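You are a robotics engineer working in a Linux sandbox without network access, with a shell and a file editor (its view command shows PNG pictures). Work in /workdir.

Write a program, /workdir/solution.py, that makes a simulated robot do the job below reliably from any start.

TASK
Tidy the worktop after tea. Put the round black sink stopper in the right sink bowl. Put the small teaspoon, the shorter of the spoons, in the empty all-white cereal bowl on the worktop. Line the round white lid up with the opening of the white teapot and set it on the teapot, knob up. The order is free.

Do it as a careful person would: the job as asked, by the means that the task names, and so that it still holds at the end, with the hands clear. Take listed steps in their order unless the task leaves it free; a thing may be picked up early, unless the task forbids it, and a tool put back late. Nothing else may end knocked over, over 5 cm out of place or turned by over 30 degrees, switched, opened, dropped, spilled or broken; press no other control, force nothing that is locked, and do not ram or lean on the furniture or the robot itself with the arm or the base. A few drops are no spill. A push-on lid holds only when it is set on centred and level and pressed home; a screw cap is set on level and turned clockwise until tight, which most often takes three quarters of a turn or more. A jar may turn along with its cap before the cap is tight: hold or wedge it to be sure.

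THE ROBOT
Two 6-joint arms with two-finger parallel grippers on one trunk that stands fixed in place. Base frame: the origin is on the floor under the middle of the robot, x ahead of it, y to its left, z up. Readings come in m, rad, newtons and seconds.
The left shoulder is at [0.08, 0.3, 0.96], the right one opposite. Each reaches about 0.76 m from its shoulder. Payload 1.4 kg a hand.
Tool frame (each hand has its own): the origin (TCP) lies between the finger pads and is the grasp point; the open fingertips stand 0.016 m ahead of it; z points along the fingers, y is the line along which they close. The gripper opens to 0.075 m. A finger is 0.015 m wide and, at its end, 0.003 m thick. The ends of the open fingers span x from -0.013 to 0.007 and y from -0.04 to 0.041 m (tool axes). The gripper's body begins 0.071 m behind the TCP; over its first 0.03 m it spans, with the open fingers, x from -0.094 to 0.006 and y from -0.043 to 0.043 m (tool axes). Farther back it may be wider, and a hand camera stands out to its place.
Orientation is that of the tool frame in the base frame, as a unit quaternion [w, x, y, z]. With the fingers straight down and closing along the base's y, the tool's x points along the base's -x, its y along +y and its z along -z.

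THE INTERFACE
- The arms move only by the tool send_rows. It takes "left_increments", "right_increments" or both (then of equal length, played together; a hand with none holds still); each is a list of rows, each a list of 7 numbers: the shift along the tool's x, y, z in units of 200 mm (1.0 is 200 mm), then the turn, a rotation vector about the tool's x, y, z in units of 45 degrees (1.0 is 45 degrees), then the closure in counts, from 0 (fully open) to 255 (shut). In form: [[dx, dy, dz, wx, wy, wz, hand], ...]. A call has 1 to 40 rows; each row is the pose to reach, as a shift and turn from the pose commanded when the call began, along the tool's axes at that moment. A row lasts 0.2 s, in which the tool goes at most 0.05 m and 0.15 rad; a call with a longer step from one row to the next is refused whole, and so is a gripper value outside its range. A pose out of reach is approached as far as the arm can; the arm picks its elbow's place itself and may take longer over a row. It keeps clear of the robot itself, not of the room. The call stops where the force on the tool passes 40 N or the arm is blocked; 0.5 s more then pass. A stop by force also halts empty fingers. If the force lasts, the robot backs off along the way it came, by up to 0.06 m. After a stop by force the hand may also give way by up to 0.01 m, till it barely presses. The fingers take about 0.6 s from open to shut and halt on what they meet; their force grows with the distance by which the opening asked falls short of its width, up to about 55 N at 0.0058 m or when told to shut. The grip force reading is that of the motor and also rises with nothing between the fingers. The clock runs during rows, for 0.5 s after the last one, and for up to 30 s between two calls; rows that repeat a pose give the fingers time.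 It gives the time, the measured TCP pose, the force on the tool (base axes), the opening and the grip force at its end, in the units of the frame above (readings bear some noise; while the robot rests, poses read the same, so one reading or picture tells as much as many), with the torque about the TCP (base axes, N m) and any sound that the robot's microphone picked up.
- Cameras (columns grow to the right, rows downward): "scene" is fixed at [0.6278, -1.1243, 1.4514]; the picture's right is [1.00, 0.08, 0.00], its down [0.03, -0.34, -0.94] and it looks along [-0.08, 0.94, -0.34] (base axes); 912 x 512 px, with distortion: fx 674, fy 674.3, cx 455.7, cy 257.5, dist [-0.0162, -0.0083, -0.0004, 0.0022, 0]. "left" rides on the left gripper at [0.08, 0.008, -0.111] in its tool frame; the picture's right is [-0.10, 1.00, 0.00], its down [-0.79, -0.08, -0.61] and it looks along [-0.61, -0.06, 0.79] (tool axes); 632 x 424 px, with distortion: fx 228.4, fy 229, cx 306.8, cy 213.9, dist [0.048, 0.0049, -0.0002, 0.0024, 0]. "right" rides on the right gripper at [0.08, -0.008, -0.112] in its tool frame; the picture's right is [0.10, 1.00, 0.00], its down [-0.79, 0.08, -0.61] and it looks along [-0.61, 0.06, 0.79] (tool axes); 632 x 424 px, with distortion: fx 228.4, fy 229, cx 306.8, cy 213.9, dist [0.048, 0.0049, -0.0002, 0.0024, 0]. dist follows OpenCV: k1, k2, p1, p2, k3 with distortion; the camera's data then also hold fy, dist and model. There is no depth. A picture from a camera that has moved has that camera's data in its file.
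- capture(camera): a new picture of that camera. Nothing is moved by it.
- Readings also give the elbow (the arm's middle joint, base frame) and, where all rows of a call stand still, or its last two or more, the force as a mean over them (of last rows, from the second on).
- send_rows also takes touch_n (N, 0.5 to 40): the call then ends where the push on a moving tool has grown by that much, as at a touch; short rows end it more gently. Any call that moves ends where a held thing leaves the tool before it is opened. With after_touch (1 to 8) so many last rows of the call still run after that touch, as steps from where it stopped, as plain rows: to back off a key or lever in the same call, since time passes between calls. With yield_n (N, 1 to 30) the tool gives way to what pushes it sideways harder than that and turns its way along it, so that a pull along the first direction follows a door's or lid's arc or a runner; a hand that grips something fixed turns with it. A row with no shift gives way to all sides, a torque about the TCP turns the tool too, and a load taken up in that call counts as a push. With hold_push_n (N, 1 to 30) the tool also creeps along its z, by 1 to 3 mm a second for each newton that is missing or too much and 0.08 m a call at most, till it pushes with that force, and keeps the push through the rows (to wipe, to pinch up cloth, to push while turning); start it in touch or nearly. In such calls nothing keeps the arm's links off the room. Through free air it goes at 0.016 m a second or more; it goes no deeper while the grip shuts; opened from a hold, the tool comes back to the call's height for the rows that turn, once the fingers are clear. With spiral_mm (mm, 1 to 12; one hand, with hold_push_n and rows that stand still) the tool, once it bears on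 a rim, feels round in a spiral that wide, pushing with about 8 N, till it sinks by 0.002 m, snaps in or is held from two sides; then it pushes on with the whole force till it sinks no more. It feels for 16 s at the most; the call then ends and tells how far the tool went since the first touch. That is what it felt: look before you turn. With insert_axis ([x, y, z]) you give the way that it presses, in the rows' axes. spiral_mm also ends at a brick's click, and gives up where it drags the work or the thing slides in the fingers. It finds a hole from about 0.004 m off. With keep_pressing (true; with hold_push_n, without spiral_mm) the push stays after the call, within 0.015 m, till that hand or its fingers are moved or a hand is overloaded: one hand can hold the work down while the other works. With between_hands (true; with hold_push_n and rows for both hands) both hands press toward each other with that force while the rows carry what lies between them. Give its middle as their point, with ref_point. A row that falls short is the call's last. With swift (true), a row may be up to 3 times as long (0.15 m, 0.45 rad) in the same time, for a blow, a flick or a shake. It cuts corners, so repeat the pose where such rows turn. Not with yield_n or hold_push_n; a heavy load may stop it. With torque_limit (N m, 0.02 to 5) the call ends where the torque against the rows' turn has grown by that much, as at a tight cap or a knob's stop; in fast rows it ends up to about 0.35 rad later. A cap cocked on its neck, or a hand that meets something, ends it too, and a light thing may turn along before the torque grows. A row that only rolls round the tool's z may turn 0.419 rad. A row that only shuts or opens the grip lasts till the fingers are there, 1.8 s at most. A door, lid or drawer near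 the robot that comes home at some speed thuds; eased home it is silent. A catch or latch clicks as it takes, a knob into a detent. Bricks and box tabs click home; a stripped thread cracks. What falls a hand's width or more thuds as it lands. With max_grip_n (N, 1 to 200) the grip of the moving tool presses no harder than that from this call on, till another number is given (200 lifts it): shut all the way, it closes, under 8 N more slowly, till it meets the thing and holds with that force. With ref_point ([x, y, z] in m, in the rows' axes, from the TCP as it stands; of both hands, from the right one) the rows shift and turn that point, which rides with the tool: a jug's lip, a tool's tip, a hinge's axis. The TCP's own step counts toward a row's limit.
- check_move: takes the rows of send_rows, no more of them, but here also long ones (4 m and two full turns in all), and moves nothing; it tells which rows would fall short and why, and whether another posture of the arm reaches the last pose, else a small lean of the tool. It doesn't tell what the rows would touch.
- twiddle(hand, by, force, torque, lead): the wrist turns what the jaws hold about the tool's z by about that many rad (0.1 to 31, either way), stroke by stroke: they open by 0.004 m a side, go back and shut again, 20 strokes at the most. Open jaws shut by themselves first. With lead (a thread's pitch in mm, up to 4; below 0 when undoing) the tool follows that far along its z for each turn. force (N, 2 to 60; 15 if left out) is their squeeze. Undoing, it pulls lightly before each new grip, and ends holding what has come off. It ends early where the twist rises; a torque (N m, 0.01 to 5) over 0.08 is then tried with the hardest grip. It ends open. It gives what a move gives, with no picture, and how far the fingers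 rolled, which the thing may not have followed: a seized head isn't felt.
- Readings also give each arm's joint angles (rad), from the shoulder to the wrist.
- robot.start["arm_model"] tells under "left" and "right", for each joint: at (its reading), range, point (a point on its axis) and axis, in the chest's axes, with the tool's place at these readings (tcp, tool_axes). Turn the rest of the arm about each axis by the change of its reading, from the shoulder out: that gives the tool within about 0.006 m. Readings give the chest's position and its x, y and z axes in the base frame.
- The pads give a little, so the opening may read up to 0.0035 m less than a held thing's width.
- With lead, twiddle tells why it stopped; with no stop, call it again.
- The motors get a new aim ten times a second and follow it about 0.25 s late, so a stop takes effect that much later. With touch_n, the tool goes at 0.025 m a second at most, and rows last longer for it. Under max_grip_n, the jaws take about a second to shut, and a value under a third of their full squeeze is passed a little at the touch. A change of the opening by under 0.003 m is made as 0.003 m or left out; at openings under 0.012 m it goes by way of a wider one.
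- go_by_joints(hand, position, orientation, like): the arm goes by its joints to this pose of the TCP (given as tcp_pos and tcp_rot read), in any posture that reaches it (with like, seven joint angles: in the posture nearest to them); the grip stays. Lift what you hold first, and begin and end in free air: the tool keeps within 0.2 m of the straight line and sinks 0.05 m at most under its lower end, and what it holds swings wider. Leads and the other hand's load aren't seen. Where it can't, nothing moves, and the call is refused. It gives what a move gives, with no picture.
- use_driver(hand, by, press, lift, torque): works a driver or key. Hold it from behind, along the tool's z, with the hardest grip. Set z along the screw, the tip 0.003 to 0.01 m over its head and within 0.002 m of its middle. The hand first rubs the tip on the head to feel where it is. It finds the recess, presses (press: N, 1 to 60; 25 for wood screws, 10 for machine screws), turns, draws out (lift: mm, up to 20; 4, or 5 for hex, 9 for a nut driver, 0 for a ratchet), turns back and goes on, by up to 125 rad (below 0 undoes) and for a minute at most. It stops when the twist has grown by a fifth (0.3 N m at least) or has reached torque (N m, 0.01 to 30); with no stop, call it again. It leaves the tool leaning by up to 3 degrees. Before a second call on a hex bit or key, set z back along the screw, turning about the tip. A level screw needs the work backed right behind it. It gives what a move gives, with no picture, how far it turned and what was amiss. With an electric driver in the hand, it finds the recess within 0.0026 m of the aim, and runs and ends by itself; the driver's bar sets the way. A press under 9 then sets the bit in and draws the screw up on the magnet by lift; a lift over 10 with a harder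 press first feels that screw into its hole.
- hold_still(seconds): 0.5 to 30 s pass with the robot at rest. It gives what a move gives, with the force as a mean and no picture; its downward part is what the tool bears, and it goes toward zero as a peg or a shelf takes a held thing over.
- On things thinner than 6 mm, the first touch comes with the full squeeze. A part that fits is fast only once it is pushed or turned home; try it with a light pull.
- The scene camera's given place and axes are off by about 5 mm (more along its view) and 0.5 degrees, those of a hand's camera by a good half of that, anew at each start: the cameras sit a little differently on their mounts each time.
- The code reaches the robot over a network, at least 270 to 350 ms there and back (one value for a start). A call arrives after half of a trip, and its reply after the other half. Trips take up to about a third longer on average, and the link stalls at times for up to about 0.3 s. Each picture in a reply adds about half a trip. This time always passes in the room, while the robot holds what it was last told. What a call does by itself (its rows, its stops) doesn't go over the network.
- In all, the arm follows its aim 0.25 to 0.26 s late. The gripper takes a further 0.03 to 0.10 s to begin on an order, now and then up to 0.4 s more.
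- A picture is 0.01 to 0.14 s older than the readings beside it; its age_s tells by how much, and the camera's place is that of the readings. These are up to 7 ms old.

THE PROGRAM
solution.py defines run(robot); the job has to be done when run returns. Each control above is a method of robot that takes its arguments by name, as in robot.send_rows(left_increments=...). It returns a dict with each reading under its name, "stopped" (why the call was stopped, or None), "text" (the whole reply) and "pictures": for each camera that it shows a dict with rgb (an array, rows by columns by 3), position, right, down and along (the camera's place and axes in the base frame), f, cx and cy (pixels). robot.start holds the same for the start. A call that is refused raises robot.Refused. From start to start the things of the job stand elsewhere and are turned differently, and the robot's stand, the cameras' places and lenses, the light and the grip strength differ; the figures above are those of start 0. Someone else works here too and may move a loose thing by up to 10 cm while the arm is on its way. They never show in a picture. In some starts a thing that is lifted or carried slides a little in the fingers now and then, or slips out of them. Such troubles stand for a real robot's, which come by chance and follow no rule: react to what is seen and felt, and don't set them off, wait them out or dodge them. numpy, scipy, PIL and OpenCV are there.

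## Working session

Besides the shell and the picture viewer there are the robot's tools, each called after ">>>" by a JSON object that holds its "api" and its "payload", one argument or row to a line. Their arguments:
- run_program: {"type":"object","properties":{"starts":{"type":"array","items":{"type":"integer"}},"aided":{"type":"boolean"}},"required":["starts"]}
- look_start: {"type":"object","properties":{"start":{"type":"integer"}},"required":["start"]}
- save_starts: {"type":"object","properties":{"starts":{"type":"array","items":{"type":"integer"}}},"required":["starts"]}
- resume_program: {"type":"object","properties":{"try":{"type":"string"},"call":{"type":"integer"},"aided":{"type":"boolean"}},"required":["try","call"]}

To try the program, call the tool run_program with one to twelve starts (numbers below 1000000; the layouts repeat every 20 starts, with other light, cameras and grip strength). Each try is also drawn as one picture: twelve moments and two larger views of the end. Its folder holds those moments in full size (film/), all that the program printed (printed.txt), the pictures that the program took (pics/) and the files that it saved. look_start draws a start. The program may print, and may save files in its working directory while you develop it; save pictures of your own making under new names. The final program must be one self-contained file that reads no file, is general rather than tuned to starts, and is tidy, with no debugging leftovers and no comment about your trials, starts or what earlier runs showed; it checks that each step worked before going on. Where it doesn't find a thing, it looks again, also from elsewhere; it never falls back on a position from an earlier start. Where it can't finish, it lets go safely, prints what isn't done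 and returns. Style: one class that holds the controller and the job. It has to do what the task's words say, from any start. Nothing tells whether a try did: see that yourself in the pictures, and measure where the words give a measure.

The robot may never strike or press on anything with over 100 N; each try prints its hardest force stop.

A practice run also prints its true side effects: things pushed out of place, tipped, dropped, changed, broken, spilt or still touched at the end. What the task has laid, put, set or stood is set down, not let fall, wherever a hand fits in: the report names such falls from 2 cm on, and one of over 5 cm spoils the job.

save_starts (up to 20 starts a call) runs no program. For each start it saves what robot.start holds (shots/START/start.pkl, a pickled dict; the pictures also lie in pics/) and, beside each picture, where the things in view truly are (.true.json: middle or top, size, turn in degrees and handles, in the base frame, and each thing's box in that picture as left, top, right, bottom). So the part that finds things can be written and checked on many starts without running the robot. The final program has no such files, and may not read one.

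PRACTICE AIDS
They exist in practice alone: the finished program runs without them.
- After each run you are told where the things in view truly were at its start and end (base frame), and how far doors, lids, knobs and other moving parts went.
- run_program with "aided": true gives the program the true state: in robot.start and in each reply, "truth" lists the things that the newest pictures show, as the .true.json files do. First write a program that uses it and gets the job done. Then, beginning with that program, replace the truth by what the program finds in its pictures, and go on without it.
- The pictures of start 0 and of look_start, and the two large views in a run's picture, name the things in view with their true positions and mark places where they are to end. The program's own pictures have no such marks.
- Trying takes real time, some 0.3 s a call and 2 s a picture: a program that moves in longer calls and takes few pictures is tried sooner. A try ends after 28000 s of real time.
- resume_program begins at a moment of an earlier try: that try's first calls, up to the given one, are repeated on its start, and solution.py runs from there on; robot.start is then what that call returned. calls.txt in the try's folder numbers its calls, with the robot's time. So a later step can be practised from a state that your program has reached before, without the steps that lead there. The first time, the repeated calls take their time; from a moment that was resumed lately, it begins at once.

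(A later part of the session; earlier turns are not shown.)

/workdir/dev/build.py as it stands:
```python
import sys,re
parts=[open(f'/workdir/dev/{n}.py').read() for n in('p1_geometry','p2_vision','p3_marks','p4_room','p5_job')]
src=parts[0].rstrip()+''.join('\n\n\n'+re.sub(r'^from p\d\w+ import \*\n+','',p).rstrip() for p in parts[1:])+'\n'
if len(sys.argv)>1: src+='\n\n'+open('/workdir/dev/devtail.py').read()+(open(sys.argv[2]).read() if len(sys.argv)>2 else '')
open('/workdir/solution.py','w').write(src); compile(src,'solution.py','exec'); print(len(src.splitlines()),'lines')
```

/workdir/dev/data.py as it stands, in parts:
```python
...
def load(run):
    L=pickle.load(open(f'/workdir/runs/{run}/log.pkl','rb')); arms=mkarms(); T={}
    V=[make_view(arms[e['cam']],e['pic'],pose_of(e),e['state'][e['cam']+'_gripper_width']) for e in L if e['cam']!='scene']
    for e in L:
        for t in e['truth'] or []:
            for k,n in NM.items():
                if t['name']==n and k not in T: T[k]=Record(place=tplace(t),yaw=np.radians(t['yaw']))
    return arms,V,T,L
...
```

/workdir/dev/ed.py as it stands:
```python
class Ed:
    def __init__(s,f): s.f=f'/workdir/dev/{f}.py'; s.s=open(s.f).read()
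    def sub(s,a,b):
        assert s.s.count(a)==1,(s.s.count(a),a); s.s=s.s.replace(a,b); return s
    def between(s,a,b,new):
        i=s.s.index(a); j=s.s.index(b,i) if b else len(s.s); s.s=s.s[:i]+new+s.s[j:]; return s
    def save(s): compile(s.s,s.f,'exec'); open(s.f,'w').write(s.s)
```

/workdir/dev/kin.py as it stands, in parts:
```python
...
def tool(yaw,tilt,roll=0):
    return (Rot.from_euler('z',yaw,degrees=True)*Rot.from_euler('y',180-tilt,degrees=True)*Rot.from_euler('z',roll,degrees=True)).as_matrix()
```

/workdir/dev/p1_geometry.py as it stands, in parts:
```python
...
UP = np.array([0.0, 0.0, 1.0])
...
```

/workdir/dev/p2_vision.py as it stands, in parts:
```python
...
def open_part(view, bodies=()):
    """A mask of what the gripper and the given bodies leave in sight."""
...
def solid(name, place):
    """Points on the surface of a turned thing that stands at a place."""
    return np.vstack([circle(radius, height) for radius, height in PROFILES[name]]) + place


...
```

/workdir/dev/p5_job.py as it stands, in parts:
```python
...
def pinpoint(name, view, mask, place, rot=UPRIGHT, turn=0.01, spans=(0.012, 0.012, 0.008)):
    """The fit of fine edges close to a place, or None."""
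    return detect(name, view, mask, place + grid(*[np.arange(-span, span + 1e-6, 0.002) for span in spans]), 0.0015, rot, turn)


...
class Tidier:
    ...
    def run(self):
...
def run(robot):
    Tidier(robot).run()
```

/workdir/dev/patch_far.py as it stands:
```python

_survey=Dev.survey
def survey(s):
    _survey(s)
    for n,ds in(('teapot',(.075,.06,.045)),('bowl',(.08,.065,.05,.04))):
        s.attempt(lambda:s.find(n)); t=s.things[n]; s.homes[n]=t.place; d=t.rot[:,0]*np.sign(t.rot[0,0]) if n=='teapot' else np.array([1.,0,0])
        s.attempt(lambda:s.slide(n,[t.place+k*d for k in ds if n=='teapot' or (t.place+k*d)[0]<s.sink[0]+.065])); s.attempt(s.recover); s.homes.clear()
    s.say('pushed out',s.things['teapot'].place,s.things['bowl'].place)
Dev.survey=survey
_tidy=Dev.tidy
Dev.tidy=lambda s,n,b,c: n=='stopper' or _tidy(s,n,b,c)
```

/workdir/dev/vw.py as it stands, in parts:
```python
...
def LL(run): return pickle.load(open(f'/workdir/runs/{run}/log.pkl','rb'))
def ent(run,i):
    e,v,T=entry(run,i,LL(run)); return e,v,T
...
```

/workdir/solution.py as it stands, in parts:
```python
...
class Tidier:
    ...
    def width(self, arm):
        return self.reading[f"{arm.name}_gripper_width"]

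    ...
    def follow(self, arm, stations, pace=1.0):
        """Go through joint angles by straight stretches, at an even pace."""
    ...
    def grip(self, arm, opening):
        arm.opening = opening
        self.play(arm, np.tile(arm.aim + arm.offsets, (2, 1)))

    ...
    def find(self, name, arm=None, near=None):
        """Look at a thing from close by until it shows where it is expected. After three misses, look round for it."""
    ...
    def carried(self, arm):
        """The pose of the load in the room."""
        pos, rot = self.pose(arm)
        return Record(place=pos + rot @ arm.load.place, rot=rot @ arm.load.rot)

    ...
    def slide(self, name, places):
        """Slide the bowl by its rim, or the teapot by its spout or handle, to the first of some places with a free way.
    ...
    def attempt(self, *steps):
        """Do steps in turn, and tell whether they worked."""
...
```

```bash
cd /workdir/dev; cat > e2.py <<'E'
from ed import Ed
e=Ed('p5_job')
e.sub('''            self.attempt(self.recover, lambda: self.slide(name, [self.homes[name]]), lambda: self.find(name))
''','''            self.attempt(self.recover, lambda: self.slide(name, [self.homes[name]]))
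''')
e.sub('''        """Pinch a thing, slide it over the worktop through poses, and let go of it."""
''','''        """Pinch a thing, slide it over the worktop through poses, note how far the fingers have brought it, and let go of it."""
''')
e.sub('''            self.grip(arm, 0)
            if self.width(arm) < 0.0007:
                raise RuntimeError(f"the fingers missed the {name}")
            self.follow(arm, pinch.path, 0.2)
''','''            self.grip(arm, 0)
            if self.width(arm) > 0.0007:
                self.follow(arm, pinch.path, 0.2)
            if self.width(arm) <= 0.0007:
                raise RuntimeError(f"the fingers have no hold of the {name}")
''')
e.save()
E
python e2.py; python build.py; cp ../solution.py ../solution_clean_v6.py; awk 'length>139' ../solution.py; diff ../solution_clean_v5.py ../solution_clean_v6.py; python build.py dev patch_far.py
```

```text
1521 lines
1240c1240
<         """Pinch a thing, slide it over the worktop through poses, and let go of it."""
---
>         """Pinch a thing, slide it over the worktop through poses, note how far the fingers have brought it, and let go of it."""
1248,1250c1248,1251
<             if self.width(arm) < 0.0007:
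<                 raise RuntimeError(f"the fingers missed the {name}")
<             self.follow(arm, pinch.path, 0.2)
---
>             if self.width(arm) > 0.0007:
>                 self.follow(arm, pinch.path, 0.2)
>             if self.width(arm) <= 0.0007:
>                 raise RuntimeError(f"the fingers have no hold of the {name}")
1323c1324
<             self.attempt(self.recover, lambda: self.slide(name, [self.homes[name]]), lambda: self.find(name))
---
>             self.attempt(self.recover, lambda: self.slide(name, [self.homes[name]]))
1613 lines
```

>>> {"api": "run_program", "payload": {
  "starts": [4040,4062],
  "aided": true
}}

```text
start 4040: the program ran to its end; ended at 544 s after 242 calls; force stops 0; side effects: teapot was pushed out of place; picture: runs/038_start4040/film.png
truly, at the start (base frame, m): sink stopper middle [0.427, 0.199, 0.918], turned 68.0 degrees; teaspoon middle [0.532, -0.207, 0.917], turned -73.0 degrees; cereal bowl middle [0.7, -0.18, 0.944], turned -90.0 degrees; teapot lid middle [0.436, -0.019, 0.93], turned -46.0 degrees; teapot middle [0.696, -0.01, 0.969], turned 0.0 degrees; dishwasher program dial middle [0.39, -0.221, 0.777], turned to 0.0 degrees (shut 0.0, open 240.0); dishwasher start button middle [0.399, -0.499, 0.771], slid to -0.0 (shut 0.0, open 0.002); dirty mug middle [0.53, -0.518, 0.957], turned -90.0 degrees; right sink cupboard door middle [0.411, 0.219, 0.495], turned to 0.0 degrees (shut 0.0, open 100.0); dirty fork middle [0.672, -0.49, 0.921], turned -86.0 degrees; dishwasher door middle [0.436, -0.261, 0.467], turned to -0.0 degrees (shut 0.0, open 88.0)
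truly, at the end (base frame, m): sink stopper middle [0.427, 0.199, 0.918], turned 68.0 degrees; teaspoon middle [0.735, -0.181, 0.958], turned -155.0 degrees; cereal bowl middle [0.7, -0.18, 0.944], turned -90.0 degrees; teapot lid middle [0.753, 0.001, 1.039], turned -30.0 degrees; teapot middle [0.752, -0.001, 0.969], turned 4.0 degrees; dirty mug middle [0.53, -0.518, 0.957], turned -90.0 degrees; dishwasher start button middle [0.399, -0.499, 0.771], slid to -0.0 (shut 0.0, open 0.002); dishwasher program dial middle [0.39, -0.221, 0.777], turned to 0.0 degrees (shut 0.0, open 240.0); dishwasher power button middle [0.399, -0.163, 0.771], slid to -0.0 (shut 0.0, open 0.002); dirty mug middle [0.51, -0.668, 0.957], turned -90.0 degrees
truly, parts that move: dishwasher program dial turns from 0 (shut) to 240 (open) degrees: 0 at the start, 0 to 0 on the way, 0 at the end; dishwasher start button slides from 0 (shut) to 2 (open) mm: -0 at the start, -0 to -0 on the way, -0 at the end; right sink cupboard door turns from 0 (shut) to 100 (open) degrees: 0 at the start, 0 to 0 on the way, 0 at the end; dishwasher door turns from 0 (shut) to 88 (open) degrees: -0 at the start, -0 to -0 on the way, -0 at the end; dishwasher power button slides from 0 (shut) to 2 (open) mm: -0 at the start, -0 to -0 on the way, -0 at the end; tap spout turns from -50 (shut) to 50 (open) degrees: 50 at the start, 50 to 50 on the way, 50 at the end; disposer button slides from 0 (shut) to 6 (open) mm: -0 at the start, -0 to -0 on the way, -0 at the end; soap pump slides from 0 (shut) to 14 (open) mm: -0 at the start, -0 to -0 on the way, -0 at the end
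Done.

start 4062: the program ran to its end; ended at 649 s after 284 calls; force stops 0; side effects: none; picture: runs/038_start4062/film.png
truly, at the start (base frame, m): sink stopper middle [0.432, 0.053, 0.918], turned -115.0 degrees; teaspoon middle [0.53, -0.291, 0.917], turned 86.0 degrees; cereal bowl middle [0.7, -0.28, 0.944], turned -90.0 degrees; teapot lid middle [0.424, -0.09, 0.93], turned 57.0 degrees; teapot middle [0.709, -0.091, 0.969], turned -177.0 degrees; dishwasher program dial middle [0.39, -0.321, 0.777], turned to 0.0 degrees (shut 0.0, open 240.0); dishwasher power button middle [0.399, -0.263, 0.771], slid to -0.0 (shut 0.0, open 0.002); dishwasher start button middle [0.399, -0.599, 0.771], slid to -0.0 (shut 0.0, open 0.002); dirty mug middle [0.53, -0.618, 0.957], turned -90.0 degrees; left sink cupboard door middle [0.411, 0.473, 0.495], turned to 0.0 degrees (shut 0.0, open 88.0); dishwasher door middle [0.436, -0.361, 0.467], turned to -0.0 degrees (shut 0.0, open 88.0); right sink cupboard door middle [0.411, 0.119, 0.495], turned to 0.0 degrees (shut 0.0, open 100.0)
truly, at the end (base frame, m): sink stopper middle [0.432, 0.053, 0.918], turned -115.0 degrees; right sink bowl top [0.675, 0.177, 0.686], turned -90.0 degrees; teaspoon middle [0.728, -0.27, 0.957], turned 177.0 degrees; cereal bowl middle [0.7, -0.28, 0.944], turned -90.0 degrees; teapot lid middle [0.743, -0.076, 1.039], turned 111.0 degrees; teapot middle [0.745, -0.073, 0.969], turned -170.0 degrees; dishwasher program dial middle [0.39, -0.321, 0.777], turned to 0.0 degrees (shut 0.0, open 240.0); dishwasher power button middle [0.399, -0.263, 0.771], slid to -0.0 (shut 0.0, open 0.002); dirty mug middle [0.53, -0.618, 0.957], turned -90.0 degrees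; dishwasher start button middle [0.399, -0.599, 0.771], slid to -0.0 (shut 0.0, open 0.002)
truly, parts that move: dishwasher program dial turns from 0 (shut) to 240 (open) degrees: 0 at the start, 0 to 0 on the way, 0 at the end; dishwasher power button slides from 0 (shut) to 2 (open) mm: -0 at the start, -0 to -0 on the way, -0 at the end; dishwasher start button slides from 0 (shut) to 2 (open) mm: -0 at the start, -0 to -0 on the way, -0 at the end; left sink cupboard door turns from 0 (shut) to 88 (open) degrees: 0 at the start, 0 to 0 on the way, 0 at the end; dishwasher door turns from 0 (shut) to 88 (open) degrees: -0 at the start, -0 to -0 on the way, -0 at the end; right sink cupboard door turns from 0 (shut) to 100 (open) degrees: 0 at the start, 0 to 0 on the way, 0 at the end; tap spout turns from -50 (shut) to 50 (open) degrees: 50 at the start, 50 to 50 on the way, 50 at the end; tap lever turns from 0 (shut) to 30 (open) degrees: 0 at the start, 0 to 0 on the way, 0 at the end
Trouble: the lid has turned in the fingers.
Trouble: the lid is not on the teapot yet.
Trouble: the lid has turned in the fingers.
Trouble: the lid is not on the teapot yet.
Done.
```

```bash
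cd /workdir; cp solution_clean_v6.py solution.py; for s in 4040 4062; do grep -E "drag |TRUTH (teapot|cereal)|FAIL|pushed|end " runs/038_start$s/trace.txt | cut -c1-130; echo; done
```

```text
[30] drag teapot r h18 t67 m-0.9 [ 0.705 -0.008] -> [ 0.78  -0.008]
   [48] TRUTH teapot [0.696, -0.01, 0.969] -> [0.762, -0.004, 0.971] -3.0 2
[54] pushed out [ 0.78  -0.008  0.911] [ 0.705 -0.181  0.911]
[130] drag teapot r h15 t67 m-1.1 [ 0.768 -0.   ] -> [ 0.708 -0.015]
   [147] TRUTH teapot [0.761, -0.002, 0.969] -> [0.715, -0.002, 0.969] 4.0 0
   [179] TRUTH teapot [0.715, -0.002, 0.969] -> [0.658, 0.029, 0.969] 5.0 0
   [220] TRUTH teapot lid [0.658, 0.028, 1.069] -> [0.662, 0.031, 1.039] -30.0 0
[220] drag teapot l h3 t75 m1.0 [0.669 0.031] -> [ 0.768 -0.   ]
   [235] TRUTH teapot lid [0.662, 0.031, 1.039] -> [0.753, 0.001, 1.039] -30.0 0
   [235] TRUTH teapot [0.658, 0.029, 0.969] -> [0.751, -0.001, 0.969] 4.0 0
[242] end 544.2 cpu 34 pics 42

[30] drag teapot r h12 t59 m1.2 [ 0.704 -0.088] -> [ 0.779 -0.084]
   [46] TRUTH teapot [0.709, -0.091, 0.969] -> [0.771, -0.065, 0.971] -170.0 2
   [52] TRUTH teapot [0.771, -0.065, 0.971] -> [0.768, -0.067, 0.969] -169.0 0
[52] pushed out [ 0.779 -0.084  0.91 ] [ 0.702 -0.281  0.912]
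[119] drag teapot r h12 t59 m1.9 [ 0.765 -0.066] -> [ 0.735 -0.066]
   [135] TRUTH teapot [0.768, -0.067, 0.969] -> [0.745, -0.073, 0.969] -170.0 0
[190] FAIL Trouble: the lid has turned in the fingers.
[209] FAIL Trouble: the lid is not on the teapot yet.
   [212] TRUTH teapot lid [0.742, -0.081, 1.067] -> [0.425, -0.089, 0.93] 57.0 0
[233] FAIL Trouble: the lid has turned in the fingers.
[249] FAIL Trouble: the lid is not on the teapot yet.
   [252] TRUTH teapot lid [0.743, -0.079, 1.061] -> [0.425, -0.088, 0.93] 59.0 0
   [282] TRUTH teapot lid [0.742, -0.08, 1.07] -> [0.743, -0.076, 1.039] 111.0 0
[284] end 648.4 cpu 47 pics 46
```

```bash
cd /workdir/dev; sed -n '/^\[17[0-9]\]/,$p' ../runs/038_start4062/trace.txt | cut -c1-130 | grep -v "^\[2[0-9]*\] grip"; python - <<'E'
import pickle,cv2,numpy as np
L=pickle.load(open('../runs/038_start4062/log.pkl','rb'))
ims=[]
for i,e in enumerate(L):
    if 'line_up' in e['tag']:
        im=e['pic']['rgb'][::-1,::-1,::-1][120:380,190:460].copy(); cv2.putText(im,f'#{i}',(2,14),0,.5,(0,255,255),1); ims.append(im)
        t=[x for x in e['truth'] or [] if x['name']=='teapot lid']; print(i,t and (t[0]['centre'],t[0]['tilt']))
cv2.imwrite('m.png',np.hstack(ims))
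E
```

```text
[170] look #36 r lid e[-2,-1,0] q0.87 d0.20
[182] lower 10 [0.1,0.0,-2.3] push [-1  1  0] F [ 1  1 -1]
[183] grip 0.0188
[188] lid in hand #37 [-0.5,0.7,0.3] pitch-0 roll-0
      rim q0.70 [2.8,-3.2,1.0] tilt0.8
[190] lid in hand #38 MISSED
[190] FAIL Trouble: the lid has turned in the fingers.
[205] lower 10 [0.9,-0.0,4.5] push [ -3   0 -10] F [0 0 4]
[209] FAIL Trouble: the lid is not on the teapot yet.
   [212] TRUTH teapot lid [0.742, -0.081, 1.067] -> [0.425, -0.089, 0.93] 57.0 0
[212] look #39 r lid e[-2,-1,-1] q0.82 d0.20
[224] lower 10 [-0.3,-0.3,-1.0] push [-1  1 -2] F [ 0 -1  3]
[231] lid in hand #40 [-1.0,0.5,0.7] pitch-0 roll-0
      rim q0.76 [-0.3,0.1,-0.0] tilt0.8
[233] lid in hand #41 MISSED
[233] FAIL Trouble: the lid has turned in the fingers.
[245] lower 8 [0.5,0.2,4.4] push [ -2  -2 -14] F [-1 -1  5]
[249] FAIL Trouble: the lid is not on the teapot yet.
   [252] TRUTH teapot lid [0.743, -0.079, 1.061] -> [0.425, -0.088, 0.93] 59.0 0
[252] look #42 r lid e[-1,-2,0] q0.91 d0.20
[263] lower 9 [-0.2,0.2,0.4] push [ 0  0 -3] F [0 0 3]
[269] lid in hand #43 [-0.6,0.3,-0.5] pitch0 roll-0
      rim q0.71 [-0.1,-0.1,-0.1] tilt0.8
[271] lid in hand #44 [0.3,0.2,0.1] pitch-0 roll0
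[277] lower 6 [-0.4,-0.5,11.2] push [-1  0 -1] F [-6 -2 -3]
   [282] TRUTH teapot lid [0.742, -0.08, 1.07] -> [0.743, -0.076, 1.039] 111.0 0
      seam q0.95 [0.7,-1.9,0.3] tilt1.3
[284] end 648.4 cpu 47 pics 46
37 ([0.677, -0.127, 1.095], 18)
38 ([0.742, -0.081, 1.067], 2)
40 ([0.68, -0.13, 1.096], 18)
41 ([0.743, -0.079, 1.061], 3)
43 ([0.679, -0.131, 1.095], 18)
44 ([0.742, -0.08, 1.07], 2)
```

View /workdir/dev/m.png

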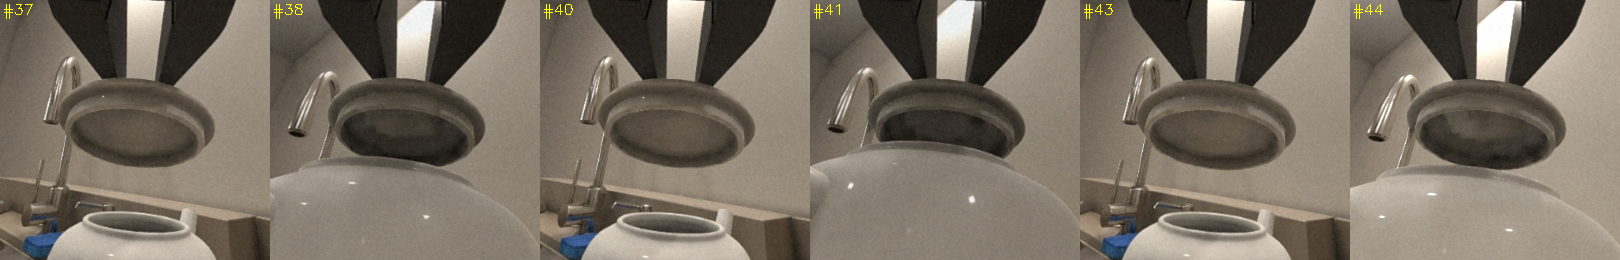

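```bash
cd /workdir/dev; cat > t69.py <<'E'
from vw import *
import glob,os
from multiprocessing import Pool
def work(run):
    out=[]; L=LL(run)
    for i,e in enumerate(L):
        if 'line_up' not in e['tag'] or 'aim_at' in e['tag'] or not e['load'] or 'teapot' not in e['things']: continue
        e,v,T=ent(run,i); ld=e['load']; p=v.tcp+v.tool@ld.place; r=v.tool@ld.rot; res=[]
        for m in(open_part(v),open_part(v,[solid('teapot',e['things']['teapot'].place)])):
            f=pinpoint('underside',v,m,p-.004*UP,r,.1,(.012,.012,.012)); res.append(f and (f.quality,f.seen,(f.place-p)*1e3))
        out.append((f'{run[:3]}.{run[9:]}:{i}','peep' in e['tag'],np.degrees(np.arccos(-v.tool[2,2])),res))
    return out
if __name__=='__main__':
    runs=[os.path.basename(os.path.dirname(p)) for p in sorted(glob.glob('../runs/0[23]*/log.pkl'))]
    R=sum(Pool(2).map(work,runs,1),[])
    for peep in(True,False):
        r=[x for x in R if x[1]==peep]; print('peep' if peep else 'hover',len(r),[sum(bool(x[3][k]) and x[3][k][0]>.5 for x in r) for k in(0,1)],'q',[np.percentile([x[3][k][0] for x in r if x[3][k]],[0,10,50]).round(2) for k in(0,1)])
        for n,_,t,(a,b) in r:
            if not a or not b or min(a[0],b[0])<.6 or np.linalg.norm(a[2]-b[2])>.6: print('  ',n,f't{t:.0f}',*[(f'q{x[0]:.2f} s{x[1]:.2f} {x[2].round(1)}' if x else '-')+' |' for x in(a,b)])
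E
python t69.py
```

```text
peep 59 [np.int64(59), np.int64(59)] q [array([0.58, 0.7 , 0.76]), array([0.58, 0.7 , 0.76])]
   023.16:36 t69 q0.58 s1.00 [ 0.8 -1.9 -6.6] | q0.58 s1.00 [ 0.8 -1.9 -6.6] |
   024.204:17 t69 q0.59 s1.00 [2.1 0.5 1. ] | q0.59 s1.00 [2.1 0.5 1. ] |
hover 52 [np.int64(47), np.int64(51)] q [array([0.4 , 0.55, 0.77]), array([0.48, 0.64, 0.76])]
   020.1:20 t80 q0.55 s1.00 [-0.1  0.3  0.3] | q0.75 s0.69 [0.  0.2 0.1] |
   020.6:89 t88 q0.41 s1.00 [  0.1   0.5 -12.8] | q0.48 s0.54 [  1.9   2.5 -10.9] |
   030.4028:21 t88 q0.50 s0.98 [ 0.1 -0.7 -0.1] | q0.69 s0.70 [ 0.1 -0.7 -0.3] |
   031.4008:21 t89 q0.41 s0.95 [ 0.5 -0.3  0.7] | q0.65 s0.69 [ 0.6 -0.2  0.2] |
   037.4053:46 t89 q0.57 s1.00 [-1.   0.  -0.3] | q0.57 s1.00 [-1.   0.  -0.3] |
   038.4062:38 t88 q0.49 s0.94 [ 0.2 -0.1  0.1] | q0.64 s0.72 [ 0.2 -0.1  0.2] |
   038.4062:41 t88 q0.40 s0.94 [0.8 0.8 2.5] | q0.67 s0.63 [0.1 0.1 0.1] |
   038.4062:44 t89 q0.61 s0.95 [-0.1  0.2 -0.3] | q0.57 s0.78 [-0.   0.2 -0.1] |
```

```bash
cd /workdir/dev; cat > e2.py <<'E'
from ed import Ed
e=Ed('p5_job')
e.sub('''        lid = self.carried(arm)
        fit = pinpoint("underside", view, open_part(view), lid.place''','''        lid, mask = self.carried(arm), open_part(view, [solid("teapot", self.things["teapot"].place)])
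        fit = pinpoint("underside", view, mask, lid.place''')
e.save()
E
python e2.py; python build.py; cp ../solution.py ../solution_clean_v7.py; awk 'length>139' ../solution.py; diff ../solution_clean_v6.py ../solution_clean_v7.py
```

```text
1521 lines
1414,1415c1414,1415
<         lid = self.carried(arm)
<         fit = pinpoint("underside", view, open_part(view), lid.place - 0.004 * UP, lid.rot, 0.1, (0.012, 0.012, 0.012))
---
>         lid, mask = self.carried(arm), open_part(view, [solid("teapot", self.things["teapot"].place)])
>         fit = pinpoint("underside", view, mask, lid.place - 0.004 * UP, lid.rot, 0.1, (0.012, 0.012, 0.012))
```

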